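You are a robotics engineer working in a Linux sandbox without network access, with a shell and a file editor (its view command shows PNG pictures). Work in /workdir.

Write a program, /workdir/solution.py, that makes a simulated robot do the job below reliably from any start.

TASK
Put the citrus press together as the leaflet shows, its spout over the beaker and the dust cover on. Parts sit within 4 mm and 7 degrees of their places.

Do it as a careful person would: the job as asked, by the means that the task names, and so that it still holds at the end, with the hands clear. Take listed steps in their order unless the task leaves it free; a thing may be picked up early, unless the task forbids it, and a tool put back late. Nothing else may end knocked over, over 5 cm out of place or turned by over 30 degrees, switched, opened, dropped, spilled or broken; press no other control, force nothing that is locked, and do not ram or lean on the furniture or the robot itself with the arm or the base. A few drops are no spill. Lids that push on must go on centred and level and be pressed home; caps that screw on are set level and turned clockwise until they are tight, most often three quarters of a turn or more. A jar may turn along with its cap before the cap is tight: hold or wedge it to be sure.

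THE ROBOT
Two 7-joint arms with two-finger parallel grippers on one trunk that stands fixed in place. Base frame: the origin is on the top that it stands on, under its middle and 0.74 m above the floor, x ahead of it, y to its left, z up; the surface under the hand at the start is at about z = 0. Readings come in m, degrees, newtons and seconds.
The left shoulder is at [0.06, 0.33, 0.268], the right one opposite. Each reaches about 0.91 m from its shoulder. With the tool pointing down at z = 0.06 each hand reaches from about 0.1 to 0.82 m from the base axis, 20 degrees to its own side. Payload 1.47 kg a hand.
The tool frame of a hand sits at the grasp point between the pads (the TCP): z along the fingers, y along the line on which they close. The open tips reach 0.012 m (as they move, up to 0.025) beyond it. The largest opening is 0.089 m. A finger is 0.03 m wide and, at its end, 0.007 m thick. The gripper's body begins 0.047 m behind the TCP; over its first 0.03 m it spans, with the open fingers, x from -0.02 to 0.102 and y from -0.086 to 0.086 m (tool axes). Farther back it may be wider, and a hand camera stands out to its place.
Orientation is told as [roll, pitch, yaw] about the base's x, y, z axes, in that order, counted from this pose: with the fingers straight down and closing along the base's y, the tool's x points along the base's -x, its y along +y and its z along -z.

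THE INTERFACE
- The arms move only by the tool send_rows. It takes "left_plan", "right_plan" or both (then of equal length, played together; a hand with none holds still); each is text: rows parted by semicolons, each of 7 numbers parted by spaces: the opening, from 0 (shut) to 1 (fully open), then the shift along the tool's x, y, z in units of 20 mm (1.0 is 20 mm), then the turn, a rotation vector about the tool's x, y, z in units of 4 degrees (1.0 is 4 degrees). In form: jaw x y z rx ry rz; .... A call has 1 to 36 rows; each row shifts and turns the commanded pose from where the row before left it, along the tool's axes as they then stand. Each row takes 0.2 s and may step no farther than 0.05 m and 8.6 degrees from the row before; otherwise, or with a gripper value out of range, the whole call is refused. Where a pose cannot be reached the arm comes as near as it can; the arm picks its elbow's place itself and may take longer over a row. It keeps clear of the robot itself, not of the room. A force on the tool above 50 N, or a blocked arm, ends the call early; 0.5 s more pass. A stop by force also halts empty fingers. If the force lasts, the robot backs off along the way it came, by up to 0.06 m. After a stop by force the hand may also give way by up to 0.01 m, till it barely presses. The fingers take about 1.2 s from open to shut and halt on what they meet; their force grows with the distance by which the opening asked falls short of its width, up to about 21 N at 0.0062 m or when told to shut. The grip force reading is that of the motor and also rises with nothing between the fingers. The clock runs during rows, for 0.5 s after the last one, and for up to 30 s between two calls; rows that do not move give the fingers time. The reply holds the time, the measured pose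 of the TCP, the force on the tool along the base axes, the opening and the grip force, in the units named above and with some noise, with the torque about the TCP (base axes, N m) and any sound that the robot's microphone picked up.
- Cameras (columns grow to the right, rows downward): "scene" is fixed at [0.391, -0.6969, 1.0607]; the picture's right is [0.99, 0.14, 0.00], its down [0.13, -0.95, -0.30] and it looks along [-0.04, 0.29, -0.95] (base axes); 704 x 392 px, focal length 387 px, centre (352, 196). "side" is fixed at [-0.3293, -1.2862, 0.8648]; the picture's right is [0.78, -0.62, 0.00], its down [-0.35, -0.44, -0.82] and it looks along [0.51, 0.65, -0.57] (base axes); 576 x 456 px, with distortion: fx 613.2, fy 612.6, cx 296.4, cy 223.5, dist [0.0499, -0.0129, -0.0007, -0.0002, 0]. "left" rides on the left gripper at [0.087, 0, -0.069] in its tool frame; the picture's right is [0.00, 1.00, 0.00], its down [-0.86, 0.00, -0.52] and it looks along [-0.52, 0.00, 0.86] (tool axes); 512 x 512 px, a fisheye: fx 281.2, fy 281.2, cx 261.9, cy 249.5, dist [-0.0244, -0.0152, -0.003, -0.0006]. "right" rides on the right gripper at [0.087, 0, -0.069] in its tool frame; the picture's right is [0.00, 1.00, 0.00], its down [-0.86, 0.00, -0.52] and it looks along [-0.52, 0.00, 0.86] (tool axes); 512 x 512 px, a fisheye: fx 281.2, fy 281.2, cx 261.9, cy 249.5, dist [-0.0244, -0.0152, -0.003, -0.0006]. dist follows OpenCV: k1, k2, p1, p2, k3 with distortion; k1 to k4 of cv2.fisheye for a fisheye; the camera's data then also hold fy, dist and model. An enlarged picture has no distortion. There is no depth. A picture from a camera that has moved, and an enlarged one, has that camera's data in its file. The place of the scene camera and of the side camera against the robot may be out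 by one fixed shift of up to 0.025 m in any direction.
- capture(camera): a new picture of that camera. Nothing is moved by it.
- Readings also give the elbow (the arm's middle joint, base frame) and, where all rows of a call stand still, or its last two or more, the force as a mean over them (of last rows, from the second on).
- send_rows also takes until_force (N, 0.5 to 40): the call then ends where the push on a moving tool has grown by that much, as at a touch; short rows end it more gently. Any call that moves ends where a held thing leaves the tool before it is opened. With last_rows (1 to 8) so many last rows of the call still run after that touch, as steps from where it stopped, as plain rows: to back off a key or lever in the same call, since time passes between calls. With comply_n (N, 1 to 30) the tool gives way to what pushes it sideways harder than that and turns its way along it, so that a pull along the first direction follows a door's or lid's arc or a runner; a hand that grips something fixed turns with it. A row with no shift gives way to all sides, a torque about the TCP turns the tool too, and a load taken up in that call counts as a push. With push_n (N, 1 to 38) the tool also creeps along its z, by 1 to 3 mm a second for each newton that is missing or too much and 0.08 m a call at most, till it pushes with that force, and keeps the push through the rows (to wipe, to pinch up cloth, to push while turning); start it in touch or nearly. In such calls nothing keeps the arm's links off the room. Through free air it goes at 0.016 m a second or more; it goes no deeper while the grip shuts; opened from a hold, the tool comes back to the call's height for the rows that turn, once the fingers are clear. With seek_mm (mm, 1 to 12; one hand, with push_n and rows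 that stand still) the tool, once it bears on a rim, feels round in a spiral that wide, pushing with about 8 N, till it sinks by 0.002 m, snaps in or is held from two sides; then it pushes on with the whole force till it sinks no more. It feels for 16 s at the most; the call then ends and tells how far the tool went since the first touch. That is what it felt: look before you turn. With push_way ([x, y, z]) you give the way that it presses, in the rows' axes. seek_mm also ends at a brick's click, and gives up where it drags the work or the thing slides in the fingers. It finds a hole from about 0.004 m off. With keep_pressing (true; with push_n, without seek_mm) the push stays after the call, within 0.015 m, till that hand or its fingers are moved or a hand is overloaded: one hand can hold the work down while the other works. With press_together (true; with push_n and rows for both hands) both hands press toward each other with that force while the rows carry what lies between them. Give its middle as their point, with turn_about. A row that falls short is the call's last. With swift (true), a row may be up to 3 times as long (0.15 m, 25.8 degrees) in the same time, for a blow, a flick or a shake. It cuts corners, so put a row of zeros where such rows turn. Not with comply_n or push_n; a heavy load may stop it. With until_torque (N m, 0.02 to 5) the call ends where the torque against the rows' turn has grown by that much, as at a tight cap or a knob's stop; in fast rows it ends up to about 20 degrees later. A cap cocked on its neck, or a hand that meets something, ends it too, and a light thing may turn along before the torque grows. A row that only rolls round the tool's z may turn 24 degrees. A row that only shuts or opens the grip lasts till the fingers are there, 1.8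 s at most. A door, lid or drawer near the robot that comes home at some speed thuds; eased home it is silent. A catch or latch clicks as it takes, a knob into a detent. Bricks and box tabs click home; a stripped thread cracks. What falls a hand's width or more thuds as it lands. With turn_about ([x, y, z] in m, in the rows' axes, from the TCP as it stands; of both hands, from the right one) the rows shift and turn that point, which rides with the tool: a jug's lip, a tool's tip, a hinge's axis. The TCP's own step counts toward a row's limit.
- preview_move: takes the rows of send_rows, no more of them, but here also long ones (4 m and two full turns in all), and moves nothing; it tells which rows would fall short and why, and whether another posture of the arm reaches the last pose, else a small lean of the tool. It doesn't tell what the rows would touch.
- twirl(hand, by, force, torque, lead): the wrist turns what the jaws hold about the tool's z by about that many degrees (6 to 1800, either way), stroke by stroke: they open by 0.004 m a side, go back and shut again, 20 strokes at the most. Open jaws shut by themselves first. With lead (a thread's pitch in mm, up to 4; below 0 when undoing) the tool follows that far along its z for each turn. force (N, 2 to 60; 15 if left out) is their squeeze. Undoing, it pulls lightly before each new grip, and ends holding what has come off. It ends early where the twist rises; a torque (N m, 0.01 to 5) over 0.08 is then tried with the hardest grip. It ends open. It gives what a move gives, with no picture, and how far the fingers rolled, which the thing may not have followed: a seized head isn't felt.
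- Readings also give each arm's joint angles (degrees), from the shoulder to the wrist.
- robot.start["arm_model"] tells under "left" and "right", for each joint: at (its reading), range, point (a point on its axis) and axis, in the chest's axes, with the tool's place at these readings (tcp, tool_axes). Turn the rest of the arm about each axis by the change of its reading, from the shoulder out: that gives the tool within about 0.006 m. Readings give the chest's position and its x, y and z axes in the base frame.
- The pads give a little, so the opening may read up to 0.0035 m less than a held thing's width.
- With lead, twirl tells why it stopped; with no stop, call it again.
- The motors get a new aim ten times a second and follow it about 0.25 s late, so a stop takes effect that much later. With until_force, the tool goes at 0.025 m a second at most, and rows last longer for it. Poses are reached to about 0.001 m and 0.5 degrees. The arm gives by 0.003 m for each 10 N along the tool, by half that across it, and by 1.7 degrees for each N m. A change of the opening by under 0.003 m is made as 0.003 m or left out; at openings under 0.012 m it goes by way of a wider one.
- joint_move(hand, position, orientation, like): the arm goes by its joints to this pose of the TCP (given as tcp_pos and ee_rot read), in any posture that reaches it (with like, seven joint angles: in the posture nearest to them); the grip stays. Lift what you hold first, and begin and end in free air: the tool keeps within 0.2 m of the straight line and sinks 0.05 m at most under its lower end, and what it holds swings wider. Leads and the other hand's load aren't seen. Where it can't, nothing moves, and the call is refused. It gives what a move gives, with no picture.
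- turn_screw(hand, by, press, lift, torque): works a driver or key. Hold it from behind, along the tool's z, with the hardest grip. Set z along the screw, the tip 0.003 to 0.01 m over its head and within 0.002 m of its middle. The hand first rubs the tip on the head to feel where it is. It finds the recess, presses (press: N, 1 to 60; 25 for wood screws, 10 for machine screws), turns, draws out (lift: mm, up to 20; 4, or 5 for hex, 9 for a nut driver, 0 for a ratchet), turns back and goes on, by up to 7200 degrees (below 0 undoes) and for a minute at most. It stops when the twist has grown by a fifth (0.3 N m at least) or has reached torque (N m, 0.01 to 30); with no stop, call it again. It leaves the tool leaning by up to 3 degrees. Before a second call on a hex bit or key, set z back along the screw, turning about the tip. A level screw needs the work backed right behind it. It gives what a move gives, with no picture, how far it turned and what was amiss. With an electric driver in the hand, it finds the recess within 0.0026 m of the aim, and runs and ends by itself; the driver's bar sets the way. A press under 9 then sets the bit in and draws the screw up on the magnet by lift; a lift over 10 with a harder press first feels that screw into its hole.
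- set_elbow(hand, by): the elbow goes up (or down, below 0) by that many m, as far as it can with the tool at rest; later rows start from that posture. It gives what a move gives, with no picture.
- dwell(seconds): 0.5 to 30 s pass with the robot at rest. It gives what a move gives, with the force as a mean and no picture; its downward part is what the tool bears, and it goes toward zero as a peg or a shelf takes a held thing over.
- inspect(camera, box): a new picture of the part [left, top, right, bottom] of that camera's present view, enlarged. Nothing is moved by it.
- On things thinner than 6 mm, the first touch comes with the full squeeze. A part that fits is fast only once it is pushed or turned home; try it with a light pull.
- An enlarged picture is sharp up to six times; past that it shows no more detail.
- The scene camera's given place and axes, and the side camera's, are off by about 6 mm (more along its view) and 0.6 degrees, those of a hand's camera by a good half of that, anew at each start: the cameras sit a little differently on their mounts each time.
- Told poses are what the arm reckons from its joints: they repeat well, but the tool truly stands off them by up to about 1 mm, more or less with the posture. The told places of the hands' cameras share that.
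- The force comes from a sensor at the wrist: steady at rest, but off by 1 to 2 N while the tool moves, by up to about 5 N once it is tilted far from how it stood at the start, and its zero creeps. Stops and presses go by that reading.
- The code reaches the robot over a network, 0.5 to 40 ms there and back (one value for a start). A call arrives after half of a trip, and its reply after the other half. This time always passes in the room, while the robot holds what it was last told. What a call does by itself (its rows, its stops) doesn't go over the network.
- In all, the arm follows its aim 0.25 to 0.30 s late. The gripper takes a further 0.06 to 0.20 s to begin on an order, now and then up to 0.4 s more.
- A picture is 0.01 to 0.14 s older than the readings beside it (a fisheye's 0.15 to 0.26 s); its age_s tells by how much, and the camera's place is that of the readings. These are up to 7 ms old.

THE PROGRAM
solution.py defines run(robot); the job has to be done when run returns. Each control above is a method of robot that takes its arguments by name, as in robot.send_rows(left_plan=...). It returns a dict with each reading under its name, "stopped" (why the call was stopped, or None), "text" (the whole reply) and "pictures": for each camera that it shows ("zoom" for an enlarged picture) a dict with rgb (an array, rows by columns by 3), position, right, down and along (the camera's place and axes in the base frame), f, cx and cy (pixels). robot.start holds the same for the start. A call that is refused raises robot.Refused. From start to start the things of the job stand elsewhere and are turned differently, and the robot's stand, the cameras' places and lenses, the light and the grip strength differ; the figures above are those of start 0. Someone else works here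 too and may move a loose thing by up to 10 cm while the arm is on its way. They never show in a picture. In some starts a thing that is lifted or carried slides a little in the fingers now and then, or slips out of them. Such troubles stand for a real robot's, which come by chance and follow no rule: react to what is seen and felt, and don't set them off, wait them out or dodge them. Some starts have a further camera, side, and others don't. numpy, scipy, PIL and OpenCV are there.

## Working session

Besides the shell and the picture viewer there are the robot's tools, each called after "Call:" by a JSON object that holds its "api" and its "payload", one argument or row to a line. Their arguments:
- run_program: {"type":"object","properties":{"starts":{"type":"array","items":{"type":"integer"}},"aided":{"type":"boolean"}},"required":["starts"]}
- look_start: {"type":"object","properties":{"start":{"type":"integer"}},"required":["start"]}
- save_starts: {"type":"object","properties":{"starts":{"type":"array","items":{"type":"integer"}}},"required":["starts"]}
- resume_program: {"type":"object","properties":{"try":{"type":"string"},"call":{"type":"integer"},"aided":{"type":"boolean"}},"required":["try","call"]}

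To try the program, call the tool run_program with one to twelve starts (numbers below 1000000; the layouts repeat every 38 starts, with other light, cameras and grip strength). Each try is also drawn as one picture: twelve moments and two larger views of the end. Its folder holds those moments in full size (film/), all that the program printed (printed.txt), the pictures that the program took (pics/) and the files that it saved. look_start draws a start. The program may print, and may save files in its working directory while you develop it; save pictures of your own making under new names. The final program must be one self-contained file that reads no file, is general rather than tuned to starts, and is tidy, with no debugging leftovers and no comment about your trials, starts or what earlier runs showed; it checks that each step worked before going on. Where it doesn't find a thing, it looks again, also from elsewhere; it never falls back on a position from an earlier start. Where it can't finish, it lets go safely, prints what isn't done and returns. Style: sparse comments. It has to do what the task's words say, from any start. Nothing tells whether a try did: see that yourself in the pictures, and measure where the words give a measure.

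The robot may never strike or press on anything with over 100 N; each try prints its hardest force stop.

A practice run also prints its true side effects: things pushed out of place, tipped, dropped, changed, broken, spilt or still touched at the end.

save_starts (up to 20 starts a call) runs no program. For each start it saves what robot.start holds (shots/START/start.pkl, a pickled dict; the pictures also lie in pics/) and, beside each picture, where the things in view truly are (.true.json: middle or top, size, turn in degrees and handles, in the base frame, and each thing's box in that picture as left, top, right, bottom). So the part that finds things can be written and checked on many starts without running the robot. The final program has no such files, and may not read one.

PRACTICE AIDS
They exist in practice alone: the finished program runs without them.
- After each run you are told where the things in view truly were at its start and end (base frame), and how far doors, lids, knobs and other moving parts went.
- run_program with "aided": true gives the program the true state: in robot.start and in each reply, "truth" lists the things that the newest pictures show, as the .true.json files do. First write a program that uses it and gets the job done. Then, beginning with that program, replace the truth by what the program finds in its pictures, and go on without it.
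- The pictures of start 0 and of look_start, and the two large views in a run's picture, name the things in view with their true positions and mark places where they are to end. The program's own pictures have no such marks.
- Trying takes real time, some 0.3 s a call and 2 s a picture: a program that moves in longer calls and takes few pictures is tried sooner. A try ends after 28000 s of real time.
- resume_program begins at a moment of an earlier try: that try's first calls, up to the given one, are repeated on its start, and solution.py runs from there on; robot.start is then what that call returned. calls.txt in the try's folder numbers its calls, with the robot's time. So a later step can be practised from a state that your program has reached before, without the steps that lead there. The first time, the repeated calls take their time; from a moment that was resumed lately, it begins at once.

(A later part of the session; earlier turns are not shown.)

Call:
{"api": "run_program", "payload": {
  "starts": [50,52,53,55,56,57,38,42],
  "aided": true
}}

```text
start 50: the program ran to its end; ended at 497 s after 312 calls; force stops 0; side effects: none; picture: runs/020_start50/film.png
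truly, at the start (base frame, m): citrus press base middle [0.384, 0.113, 0.057], turned -89.0 degrees; drip dish middle [0.165, 0.092, 0.01], turned -115.0 degrees; juice beaker middle [0.416, -0.271, 0.033], turned 19.0 degrees; drive spindle middle [0.211, 0.223, 0.027], turned -174.0 degrees; spouted juice bowl middle [0.494, 0.297, 0.023], turned -149.0 degrees; pulp strainer middle [0.289, 0.371, 0.015], turned -113.0 degrees; pulp paddle middle [0.242, -0.036, 0.006], turned -3.0 degrees; small reamer cone middle [0.218, -0.264, 0.019], turned -65.0 degrees; large reamer cone middle [0.238, -0.154, 0.024], turned -74.0 degrees; dust cover middle [0.416, -0.071, 0.043], turned -88.0 degrees; leaflet middle [0.617, -0.193, 0.133], turned -92.0 degrees; oregano pot middle [0.425, 0.53, 0.043], turned -85.0 degrees; paprika pot middle [0.335, 0.53, 0.043], turned -82.0 degrees; terracotta sample middle [0.23, -0.5, 0.008], turned -85.0 degrees
truly, at the end (base frame, m): citrus press base middle [0.384, 0.113, 0.057], turned -89.0 degrees; drip dish middle [0.322, 0.113, 0.016], turned -41.0 degrees; juice beaker middle [0.322, 0.114, 0.043], turned 17.0 degrees; drive spindle middle [0.425, 0.114, 0.129], turned -90.0 degrees; spouted juice bowl middle [0.406, 0.114, 0.118], turned -91.0 degrees; pulp strainer middle [0.426, 0.113, 0.141], turned -82.0 degrees; pulp paddle middle [0.425, 0.114, 0.14], turned -90.0 degrees; small reamer cone middle [0.424, 0.114, 0.165], turned -90.0 degrees; large reamer cone middle [0.424, 0.114, 0.173], turned -28.0 degrees; dust cover middle [0.425, 0.114, 0.183], turned -72.0 degrees; brown mailer right front ear middle [0.021, -0.809, 0.002], turned to -0.0 degrees (shut 90.0, open 0.0); brown mailer front wall middle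 [0.02, -0.7, 0.002], turned to 0.0 degrees (shut 90.0, open 0.0); brown mailer right wall top middle [0.103, -0.851, 0.002], turned to 0.0 degrees (shut 90.0, open 0.0); brown mailer right outer wall middle [0.103, -0.818, 0.002], turned to -0.0 degrees (shut 90.0, open 0.0); brown mailer right inner wall middle [0.103, -0.883, 0.002], turned to 0.0 degrees (shut 90.0, open 0.0)
truly, parts that move: brown mailer front wall turns from 90 (shut) to 0 (open) degrees: 0 at the start, 0 to 0 on the way, 0 at the end; brown mailer right wall top turns from 90 (shut) to 0 (open) degrees: 0 at the start, 0 to 0 on the way, 0 at the end; brown mailer right outer wall turns from 90 (shut) to 0 (open) degrees: -0 at the start, -0 to -0 on the way, -0 at the end; brown mailer left back ear turns from 90 (shut) to 0 (open) degrees: 0 at the start, 0 to 0 on the way, 0 at the end; brown mailer left lid wing turns from 90 (shut) to 0 (open) degrees: 0 at the start, 0 to 0 on the way, 0 at the end; brown mailer left outer wall turns from 90 (shut) to 0 (open) degrees: -0 at the start, -0 to -0 on the way, -0 at the end; brown mailer left wall top turns from 90 (shut) to 0 (open) degrees: 0 at the start, 0 to 0 on the way, 0 at the end; brown mailer left inner wall turns from 90 (shut) to 0 (open) degrees: 0 at the start, 0 to 0 on the way, 0 at the end

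start 52: the program ran to its end; ended at 565 s after 336 calls; force stops 0; side effects: none; picture: runs/020_start52/film.png
truly, at the start (base frame, m): citrus press base middle [0.481, -0.219, 0.057], turned -85.0 degrees; drip dish middle [0.129, -0.15, 0.01], turned -52.0 degrees; juice beaker middle [0.2, -0.581, 0.033], turned 165.0 degrees; drive spindle middle [0.251, -0.514, 0.027], turned 112.0 degrees; spouted juice bowl middle [0.473, 0.014, 0.023], turned 178.0 degrees; pulp strainer middle [0.2, -0.021, 0.015], turned 172.0 degrees; pulp paddle middle [0.334, -0.529, 0.006], turned 106.0 degrees; small reamer cone middle [0.183, -0.414, 0.019], turned 17.0 degrees; large reamer cone middle [0.434, -0.538, 0.024], turned 141.0 degrees; dust cover middle [0.382, -0.404, 0.043], turned -90.0 degrees; brown mailer left inner wall middle [0.103, -0.867, 0.002], turned to 0.0 degrees (shut 90.0, open 0.0); oregano pot middle [0.425, 0.18, 0.043], turned -85.0 degrees; paprika pot middle [0.335, 0.18, 0.043], turned -82.0 degrees; brown mailer left wall top middle [0.103, -0.899, 0.002], turned to 0.0 degrees (shut 90.0, open 0.0); terracotta sample middle [0.23, -0.85, 0.008], turned -85.0 degrees; brown mailer left outer wall middle [0.103, -0.932, 0.002], turned to -0.0 degrees (shut 90.0, open 0.0)
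truly, at the end (base frame, m): citrus press base middle [0.481, -0.219, 0.057], turned -85.0 degrees; drip dish middle [0.419, -0.225, 0.016], turned -153.0 degrees; juice beaker middle [0.418, -0.225, 0.043], turned -56.0 degrees; drive spindle middle [0.521, -0.216, 0.129], turned -174.0 degrees; spouted juice bowl middle [0.503, -0.217, 0.118], turned -86.0 degrees; pulp strainer middle [0.522, -0.216, 0.141], turned 146.0 degrees; pulp paddle middle [0.522, -0.216, 0.14], turned -84.0 degrees; small reamer cone middle [0.521, -0.216, 0.165], turned 98.0 degrees; large reamer cone middle [0.522, -0.215, 0.173], turned -170.0 degrees; dust cover middle [0.522, -0.215, 0.183], turned -55.0 degrees; leaflet middle [0.631, -0.522, 0.133], turned -87.0 degrees
truly, parts that move: brown mailer left inner wall turns from 90 (shut) to 0 (open) degrees: 0 at the start, 0 to 0 on the way, 0 at the end; brown mailer left wall top turns from 90 (shut) to 0 (open) degrees: 0 at the start, 0 to 0 on the way, 0 at the end; brown mailer left outer wall turns from 90 (shut) to 0 (open) degrees: -0 at the start, -0 to -0 on the way, -0 at the end; brown mailer left front ear turns from 90 (shut) to 0 (open) degrees: -0 at the start, -0 to -0 on the way, -0 at the end; brown mailer left back ear turns from 90 (shut) to 0 (open) degrees: 0 at the start, 0 to 0 on the way, 0 at the end; brown mailer left lid wing turns from 90 (shut) to 0 (open) degrees: 0 at the start, 0 to 0 on the way, 0 at the end

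start 53: the program ran to its end; ended at 566 s after 335 calls; force stops 0; side effects: none; picture: runs/020_start53/film.png
truly, at the start (base frame, m): citrus press base middle [0.51, 0.051, 0.057], turned -97.0 degrees; drip dish middle [0.102, 0.06, 0.01], turned 110.0 degrees; juice beaker middle [0.143, -0.105, 0.033], turned -112.0 degrees; drive spindle middle [0.301, -0.004, 0.027], turned 123.0 degrees; spouted juice bowl middle [0.493, 0.222, 0.023], turned 103.0 degrees; pulp strainer middle [0.26, 0.249, 0.015], turned 13.0 degrees; pulp paddle middle [0.107, -0.033, 0.006], turned -175.0 degrees; small reamer cone middle [0.307, -0.355, 0.019], turned 3.0 degrees; large reamer cone middle [0.207, -0.234, 0.024], turned -92.0 degrees; dust cover middle [0.338, -0.135, 0.043], turned 66.0 degrees; leaflet middle [0.556, -0.264, 0.133], turned -83.0 degrees; oregano pot middle [0.375, 0.38, 0.043], turned -85.0 degrees; paprika pot middle [0.285, 0.38, 0.043], turned -82.0 degrees
truly, at the end (base frame, m): citrus press base middle [0.51, 0.051, 0.057], turned -97.0 degrees; drip dish middle [0.449, 0.059, 0.016], turned -93.0 degrees; juice beaker middle [0.45, 0.058, 0.043], turned -59.0 degrees; drive spindle middle [0.55, 0.047, 0.129], turned 173.0 degrees; spouted juice bowl middle [0.532, 0.049, 0.118], turned -98.0 degrees; pulp strainer middle [0.551, 0.048, 0.141], turned 110.0 degrees; pulp paddle middle [0.551, 0.047, 0.14], turned -96.0 degrees; large reamer cone middle [0.551, 0.048, 0.173], turned -129.0 degrees; dust cover middle [0.552, 0.049, 0.183], turned 105.0 degrees; brown mailer front wall middle [-0.03, -0.85, 0.002], turned to 0.0 degrees (shut 90.0, open 0.0); brown mailer left front ear middle [-0.029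, -0.741, 0.002], turned to -0.0 degrees (shut 90.0, open 0.0); brown mailer right front ear middle [-0.029, -0.959, 0.002], turned to -0.0 degrees (shut 90.0, open 0.0); leaflet middle [0.556, -0.264, 0.133], turned -83.0 degrees; brown mailer middle [0.053, -0.85, 0.002], turned -90.0 degrees; brown mailer left outer wall middle [0.053, -0.732, 0.002], turned to -0.0 degrees (shut 90.0, open 0.0); brown mailer right outer wall middle [0.053, -0.968, 0.002], turned to -0.0 degrees (shut 90.0, open 0.0)
truly, parts that move: brown mailer front wall turns from 90 (shut) to 0 (open) degrees: 0 at the start, 0 to 0 on the way, 0 at the end; brown mailer left front ear turns from 90 (shut) to 0 (open) degrees: -0 at the start, -0 to -0 on the way, -0 at the end; brown mailer right front ear turns from 90 (shut) to 0 (open) degrees: -0 at the start, -0 to -0 on the way, -0 at the end; brown mailer left outer wall turns from 90 (shut) to 0 (open) degrees: -0 at the start, -0 to -0 on the way, -0 at the end; brown mailer right outer wall turns from 90 (shut) to 0 (open) degrees: -0 at the start, -0 to -0 on the way, -0 at the end; brown mailer left lid wing turns from 90 (shut) to 0 (open) degrees: 0 at the start, 0 to 0 on the way, 0 at the end; brown mailer left back ear turns from 90 (shut) to 0 (open) degrees: 0 at the start, 0 to 0 on the way, 0 at the end; brown mailer left inner wall turns from 90 (shut) to 0 (open) degrees: 0 at the start, 0 to 0 on the way, 0 at the end

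start 55: the program ran to its end; ended at 681 s after 391 calls; force stops 0; side effects: none; picture: runs/020_start55/film.png
truly, at the start (base frame, m): citrus press base middle [0.379, -0.096, 0.057], turned -85.0 degrees; drip dish middle [0.193, 0.024, 0.01], turned 143.0 degrees; juice beaker middle [0.466, -0.448, 0.033], turned -175.0 degrees; drive spindle middle [0.172, -0.132, 0.027], turned 106.0 degrees; spouted juice bowl middle [0.573, 0.086, 0.023], turned -94.0 degrees; pulp strainer middle [0.213, 0.186, 0.015], turned -165.0 degrees; pulp paddle middle [0.336, -0.416, 0.006], turned -119.0 degrees; small reamer cone middle [0.255, -0.247, 0.019], turned -125.0 degrees; large reamer cone middle [0.07, -0.13, 0.024], turned 54.0 degrees; dust cover middle [0.434, -0.273, 0.043], turned -94.0 degrees; leaflet middle [0.632, -0.314, 0.133], turned -88.0 degrees
truly, at the end (base frame, m): citrus press base middle [0.379, -0.096, 0.057], turned -85.0 degrees; drip dish middle [0.317, -0.101, 0.016], turned 116.0 degrees; juice beaker middle [0.317, -0.1, 0.043], turned -51.0 degrees; drive spindle middle [0.419, -0.093, 0.129], turned 96.0 degrees; spouted juice bowl middle [0.4, -0.094, 0.118], turned -86.0 degrees; pulp strainer middle [0.42, -0.092, 0.141], turned 127.0 degrees; pulp paddle middle [0.419, -0.093, 0.14], turned -84.0 degrees; small reamer cone middle [0.419, -0.092, 0.165], turned -82.0 degrees; large reamer cone middle [0.42, -0.092, 0.173], turned 106.0 degrees; dust cover middle [0.42, -0.092, 0.183], turned -103.0 degrees; leaflet middle [0.632, -0.314, 0.133], turned -88.0 degrees
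truly, parts that move: brown mailer left front ear turns from 90 (shut) to 0 (open) degrees: -0 at the start, -0 to -0 on the way, -0 at the end; brown mailer front wall turns from 90 (shut) to 0 (open) degrees: 0 at the start, 0 to 0 on the way, 0 at the end; brown mailer right front ear turns from 90 (shut) to 0 (open) degrees: -0 at the start, -0 to -0 on the way, -0 at the end; brown mailer left inner wall turns from 90 (shut) to 0 (open) degrees: 0 at the start, 0 to 0 on the way, 0 at the end; brown mailer left wall top turns from 90 (shut) to 0 (open) degrees: 0 at the start, 0 to 0 on the way, 0 at the end; brown mailer left back ear turns from 90 (shut) to 0 (open) degrees: 0 at the start, 0 to 0 on the way, 0 at the end; brown mailer left lid wing turns from 90 (shut) to 0 (open) degrees: 0 at the start, 0 to 0 on the way, 0 at the end; brown mailer left outer wall turns from 90 (shut) to 0 (open) degrees: -0 at the start, -0 to -0 on the way, -0 at the end

start 56: the program ran to its end; ended at 817 s after 462 calls; force stops 0; side effects: none; picture: runs/020_start56/film.png
truly, at the start (base frame, m): citrus press base middle [0.4, 0.093, 0.057], turned -92.0 degrees; drip dish middle [0.308, 0.22, 0.01], turned -92.0 degrees; juice beaker middle [0.205, 0.015, 0.033], turned 43.0 degrees; drive spindle middle [0.202, 0.356, 0.027], turned 51.0 degrees; spouted juice bowl middle [0.488, 0.327, 0.023], turned -4.0 degrees; pulp strainer middle [0.312, 0.335, 0.015], turned -88.0 degrees; pulp paddle middle [0.451, -0.261, 0.006], turned 67.0 degrees; small reamer cone middle [0.237, 0.132, 0.019], turned 31.0 degrees; large reamer cone middle [0.309, -0.21, 0.024], turned -94.0 degrees; dust cover middle [0.404, -0.064, 0.043], turned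 -89.0 degrees; leaflet middle [0.619, -0.108, 0.133], turned -90.0 degrees
truly, at the end (base frame, m): citrus press base middle [0.4, 0.093, 0.057], turned -92.0 degrees; drip dish middle [0.337, 0.095, 0.016], turned -20.0 degrees; juice beaker middle [0.338, 0.094, 0.043], turned -9.0 degrees; drive spindle middle [0.44, 0.092, 0.129], turned 88.0 degrees; spouted juice bowl middle [0.422, 0.092, 0.118], turned -92.0 degrees; pulp strainer middle [0.441, 0.093, 0.141], turned -150.0 degrees; pulp paddle middle [0.44, 0.092, 0.14], turned 88.0 degrees; small reamer cone middle [0.44, 0.092, 0.165], turned -91.0 degrees; large reamer cone middle [0.44, 0.092, 0.173], turned 14.0 degrees; dust cover middle [0.44, 0.093, 0.183], turned -60.0 degrees; leaflet middle [0.619, -0.108, 0.133], turned -90.0 degrees
truly, parts that move: brown mailer front wall turns from 90 (shut) to 0 (open) degrees: 0 at the start, 0 to 0 on the way, 0 at the end; brown mailer right outer wall turns from 90 (shut) to 0 (open) degrees: -0 at the start, -0 to -0 on the way, -0 at the end; brown mailer left back ear turns from 90 (shut) to 0 (open) degrees: 0 at the start, 0 to 0 on the way, 0 at the end; brown mailer left lid wing turns from 90 (shut) to 0 (open) degrees: 0 at the start, 0 to 0 on the way, 0 at the end; brown mailer left outer wall turns from 90 (shut) to 0 (open) degrees: -0 at the start, -0 to -0 on the way, -0 at the end; brown mailer left wall top turns from 90 (shut) to 0 (open) degrees: 0 at the start, 0 to 0 on the way, 0 at the end; brown mailer left inner wall turns from 90 (shut) to 0 (open) degrees: 0 at the start, 0 to 0 on the way, 0 at the end; brown mailer right front ear turns from 90 (shut) to 0 (open) degrees: -0 at the start, -0 to -0 on the way, -0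 at the end

start 57: the program ran to its end; ended at 484 s after 300 calls; force stops 0; side effects: none; picture: runs/020_start57/film.png
truly, at the start (base frame, m): citrus press base middle [0.424, 0.056, 0.057], turned -88.0 degrees; drip dish middle [0.211, 0.022, 0.01], turned 49.0 degrees; juice beaker middle [0.469, -0.263, 0.033], turned 141.0 degrees; drive spindle middle [0.293, 0.106, 0.027], turned -170.0 degrees; spouted juice bowl middle [0.505, 0.27, 0.023], turned 92.0 degrees; pulp strainer middle [0.271, 0.274, 0.015], turned 42.0 degrees; pulp paddle middle [0.239, -0.235, 0.006], turned -128.0 degrees; small reamer cone middle [0.272, -0.116, 0.019], turned 100.0 degrees; large reamer cone middle [0.35, -0.275, 0.024], turned -3.0 degrees; dust cover middle [0.448, -0.124, 0.043], turned -91.0 degrees; leaflet middle [0.631, -0.256, 0.133], turned -90.0 degrees
truly, at the end (base frame, m): citrus press base middle [0.424, 0.056, 0.057], turned -88.0 degrees; drip dish middle [0.361, 0.053, 0.016], turned 126.0 degrees; juice beaker middle [0.361, 0.054, 0.043], turned -157.0 degrees; drive spindle middle [0.464, 0.057, 0.129], turned 92.0 degrees; spouted juice bowl middle [0.445, 0.056, 0.118], turned -87.0 degrees; pulp strainer middle [0.465, 0.057, 0.141], turned 120.0 degrees; pulp paddle middle [0.465, 0.057, 0.14], turned 94.0 degrees; small reamer cone middle [0.465, 0.057, 0.165], turned 94.0 degrees; large reamer cone middle [0.465, 0.056, 0.173], turned 60.0 degrees; dust cover middle [0.465, 0.056, 0.183], turned -74.0 degrees; brown mailer front wall middle [0.02, -0.8, 0.002], turned to 0.0 degrees (shut 90.0, open 0.0); brown mailer right front ear middle [0.021, -0.909, 0.002], turned to -0.0 degrees (shut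 90.0, open 0.0); brown mailer left front ear middle [0.021, -0.691, 0.002], turned to -0.0 degrees (shut 90.0, open 0.0); brown mailer middle [0.104, -0.8, 0.002], turned -90.0 degrees
truly, parts that move: brown mailer front wall turns from 90 (shut) to 0 (open) degrees: 0 at the start, 0 to 0 on the way, 0 at the end; brown mailer right front ear turns from 90 (shut) to 0 (open) degrees: -0 at the start, -0 to -0 on the way, -0 at the end; brown mailer left front ear turns from 90 (shut) to 0 (open) degrees: -0 at the start, -0 to -0 on the way, -0 at the end; brown mailer left back ear turns from 90 (shut) to 0 (open) degrees: 0 at the start, 0 to 0 on the way, 0 at the end; brown mailer left inner wall turns from 90 (shut) to 0 (open) degrees: 0 at the start, 0 to 0 on the way, 0 at the end; brown mailer left lid wing turns from 90 (shut) to 0 (open) degrees: 0 at the start, 0 to 0 on the way, 0 at the end; brown mailer left wall top turns from 90 (shut) to 0 (open) degrees: 0 at the start, 0 to 0 on the way, 0 at the end; brown mailer left outer wall turns from 90 (shut) to 0 (open) degrees: -0 at the start, -0 to -0 on the way, -0 at the end

start 38: the program ran to its end; ended at 1070 s after 647 calls; force stops 0; side effects: none; picture: runs/020_start38/film.png
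truly, at the start (base frame, m): citrus press base middle [0.396, -0.301, 0.057], turned -81.0 degrees; drip dish middle [0.186, -0.214, 0.01], turned -125.0 degrees; juice beaker middle [0.468, -0.652, 0.033], turned 21.0 degrees; drive spindle middle [0.38, -0.19, 0.027], turned -73.0 degrees; spouted juice bowl middle [0.469, -0.029, 0.023], turned 177.0 degrees; pulp strainer middle [0.294, -0.062, 0.015], turned -29.0 degrees; pulp paddle middle [0.22, -0.402, 0.006], turned -179.0 degrees; small reamer cone middle [0.169, -0.327, 0.019], turned -138.0 degrees; large reamer cone middle [0.229, -0.57, 0.024], turned 174.0 degrees; dust cover middle [0.408, -0.463, 0.043], turned -98.0 degrees; oregano pot middle [0.425, 0.13, 0.043], turned -85.0 degrees; paprika pot middle [0.335, 0.13, 0.043], turned -82.0 degrees; terracotta sample middle [0.23, -0.9, 0.008], turned -85.0 degrees; brown mailer left inner wall middle [0.104, -0.917, 0.002], turned to 0.0 degrees (shut 90.0, open 0.0); pepper pot middle [0.35, 0.215, 0.043], turned -76.0 degrees; turmeric pot middle [0.44, 0.215, 0.043], turned -102.0 degrees
truly, at the end (base frame, m): citrus press base middle [0.396, -0.301, 0.057], turned -81.0 degrees; drip dish middle [0.336, -0.311, 0.016], turned -174.0 degrees; juice beaker middle [0.338, -0.308, 0.043], turned 48.0 degrees; drive spindle middle [0.436, -0.295, 0.129], turned -171.0 degrees; spouted juice bowl middle [0.417, -0.297, 0.118], turned -81.0 degrees; pulp strainer middle [0.436, -0.296, 0.141], turned -110.0 degrees; pulp paddle middle [0.436, -0.295, 0.14], turned 99.0 degrees; small reamer cone middle [0.436, -0.295, 0.165], turned 99.0 degrees; large reamer cone middle [0.437, -0.296, 0.173], turned -117.0 degrees; dust cover middle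 [0.437, -0.295, 0.183], turned -29.0 degrees
truly, parts that move: brown mailer left inner wall turns from 90 (shut) to 0 (open) degrees: 0 at the start, 0 to 0 on the way, 0 at the end; brown mailer left wall top turns from 90 (shut) to 0 (open) degrees: 0 at the start, 0 to 0 on the way, 0 at the end; brown mailer left front ear turns from 90 (shut) to 0 (open) degrees: -0 at the start, -0 to -0 on the way, -0 at the end; brown mailer left lid wing turns from 90 (shut) to 0 (open) degrees: 0 at the start, 0 to 0 on the way, 0 at the end; brown mailer left back ear turns from 90 (shut) to 0 (open) degrees: 0 at the start, 0 to 0 on the way, 0 at the end; brown mailer left outer wall turns from 90 (shut) to 0 (open) degrees: -0 at the start, -0 to -0 on the way, -0 at the end

start 42: the program ran to its end; ended at 539 s after 333 calls; force stops 0; side effects: none; picture: runs/020_start42/film.png
truly, at the start (base frame, m): citrus press base middle [0.375, 0.034, 0.057], turned -86.0 degrees; drip dish middle [0.186, -0.171, 0.01], turned 157.0 degrees; juice beaker middle [0.422, -0.349, 0.033], turned -54.0 degrees; drive spindle middle [0.235, -0.019, 0.027], turned -157.0 degrees; spouted juice bowl middle [0.46, 0.287, 0.023], turned -8.0 degrees; pulp strainer middle [0.282, 0.222, 0.015], turned -94.0 degrees; pulp paddle middle [0.155, 0.057, 0.006], turned 139.0 degrees; small reamer cone middle [0.333, -0.114, 0.019], turned 95.0 degrees; large reamer cone middle [0.309, -0.239, 0.024], turned 173.0 degrees; dust cover middle [0.435, -0.155, 0.043], turned -90.0 degrees; leaflet middle [0.617, -0.284, 0.133], turned -91.0 degrees
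truly, at the end (base frame, m): citrus press base middle [0.375, 0.034, 0.057], turned -86.0 degrees; drip dish middle [0.312, 0.03, 0.016], turned 160.0 degrees; juice beaker middle [0.312, 0.031, 0.043], turned -6.0 degrees; drive spindle middle [0.415, 0.037, 0.129], turned -177.0 degrees; spouted juice bowl middle [0.396, 0.035, 0.118], turned -86.0 degrees; pulp strainer middle [0.416, 0.037, 0.141], turned -62.0 degrees; pulp paddle middle [0.415, 0.037, 0.14], turned 93.0 degrees; small reamer cone middle [0.415, 0.036, 0.165], turned 96.0 degrees; large reamer cone middle [0.416, 0.036, 0.173], turned 102.0 degrees; dust cover middle [0.417, 0.037, 0.183], turned -86.0 degrees; brown mailer front wall middle [0.02, -0.8, 0.002], turned to 0.0 degrees (shut 90.0, open 0.0); brown mailer right front ear middle [0.021, -0.909, 0.002], turned to -0.0 degrees (shut 90.0, open 0.0); brown mailer left front ear middle [0.021, -0.691, 0.002], turned to -0.0 degrees (shut 90.0, open 0.0); brown mailer middle [0.104, -0.8, 0.002], turned -90.0 degrees
truly, parts that move: brown mailer right front ear turns from 90 (shut) to 0 (open) degrees: -0 at the start, -0 to -0 on the way, -0 at the end; brown mailer front wall turns from 90 (shut) to 0 (open) degrees: 0 at the start, 0 to 0 on the way, 0 at the end; brown mailer left front ear turns from 90 (shut) to 0 (open) degrees: -0 at the start, -0 to -0 on the way, -0 at the end; brown mailer left back ear turns from 90 (shut) to 0 (open) degrees: 0 at the start, 0 to 0 on the way, 0 at the end; brown mailer left inner wall turns from 90 (shut) to 0 (open) degrees: 0 at the start, 0 to 0 on the way, 0 at the end; brown mailer left lid wing turns from 90 (shut) to 0 (open) degrees: 0 at the start, 0 to 0 on the way, 0 at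 the end; brown mailer left wall top turns from 90 (shut) to 0 (open) degrees: 0 at the start, 0 to 0 on the way, 0 at the end; brown mailer left outer wall turns from 90 (shut) to 0 (open) degrees: -0 at the start, -0 to -0 on the way, -0 at the end
```

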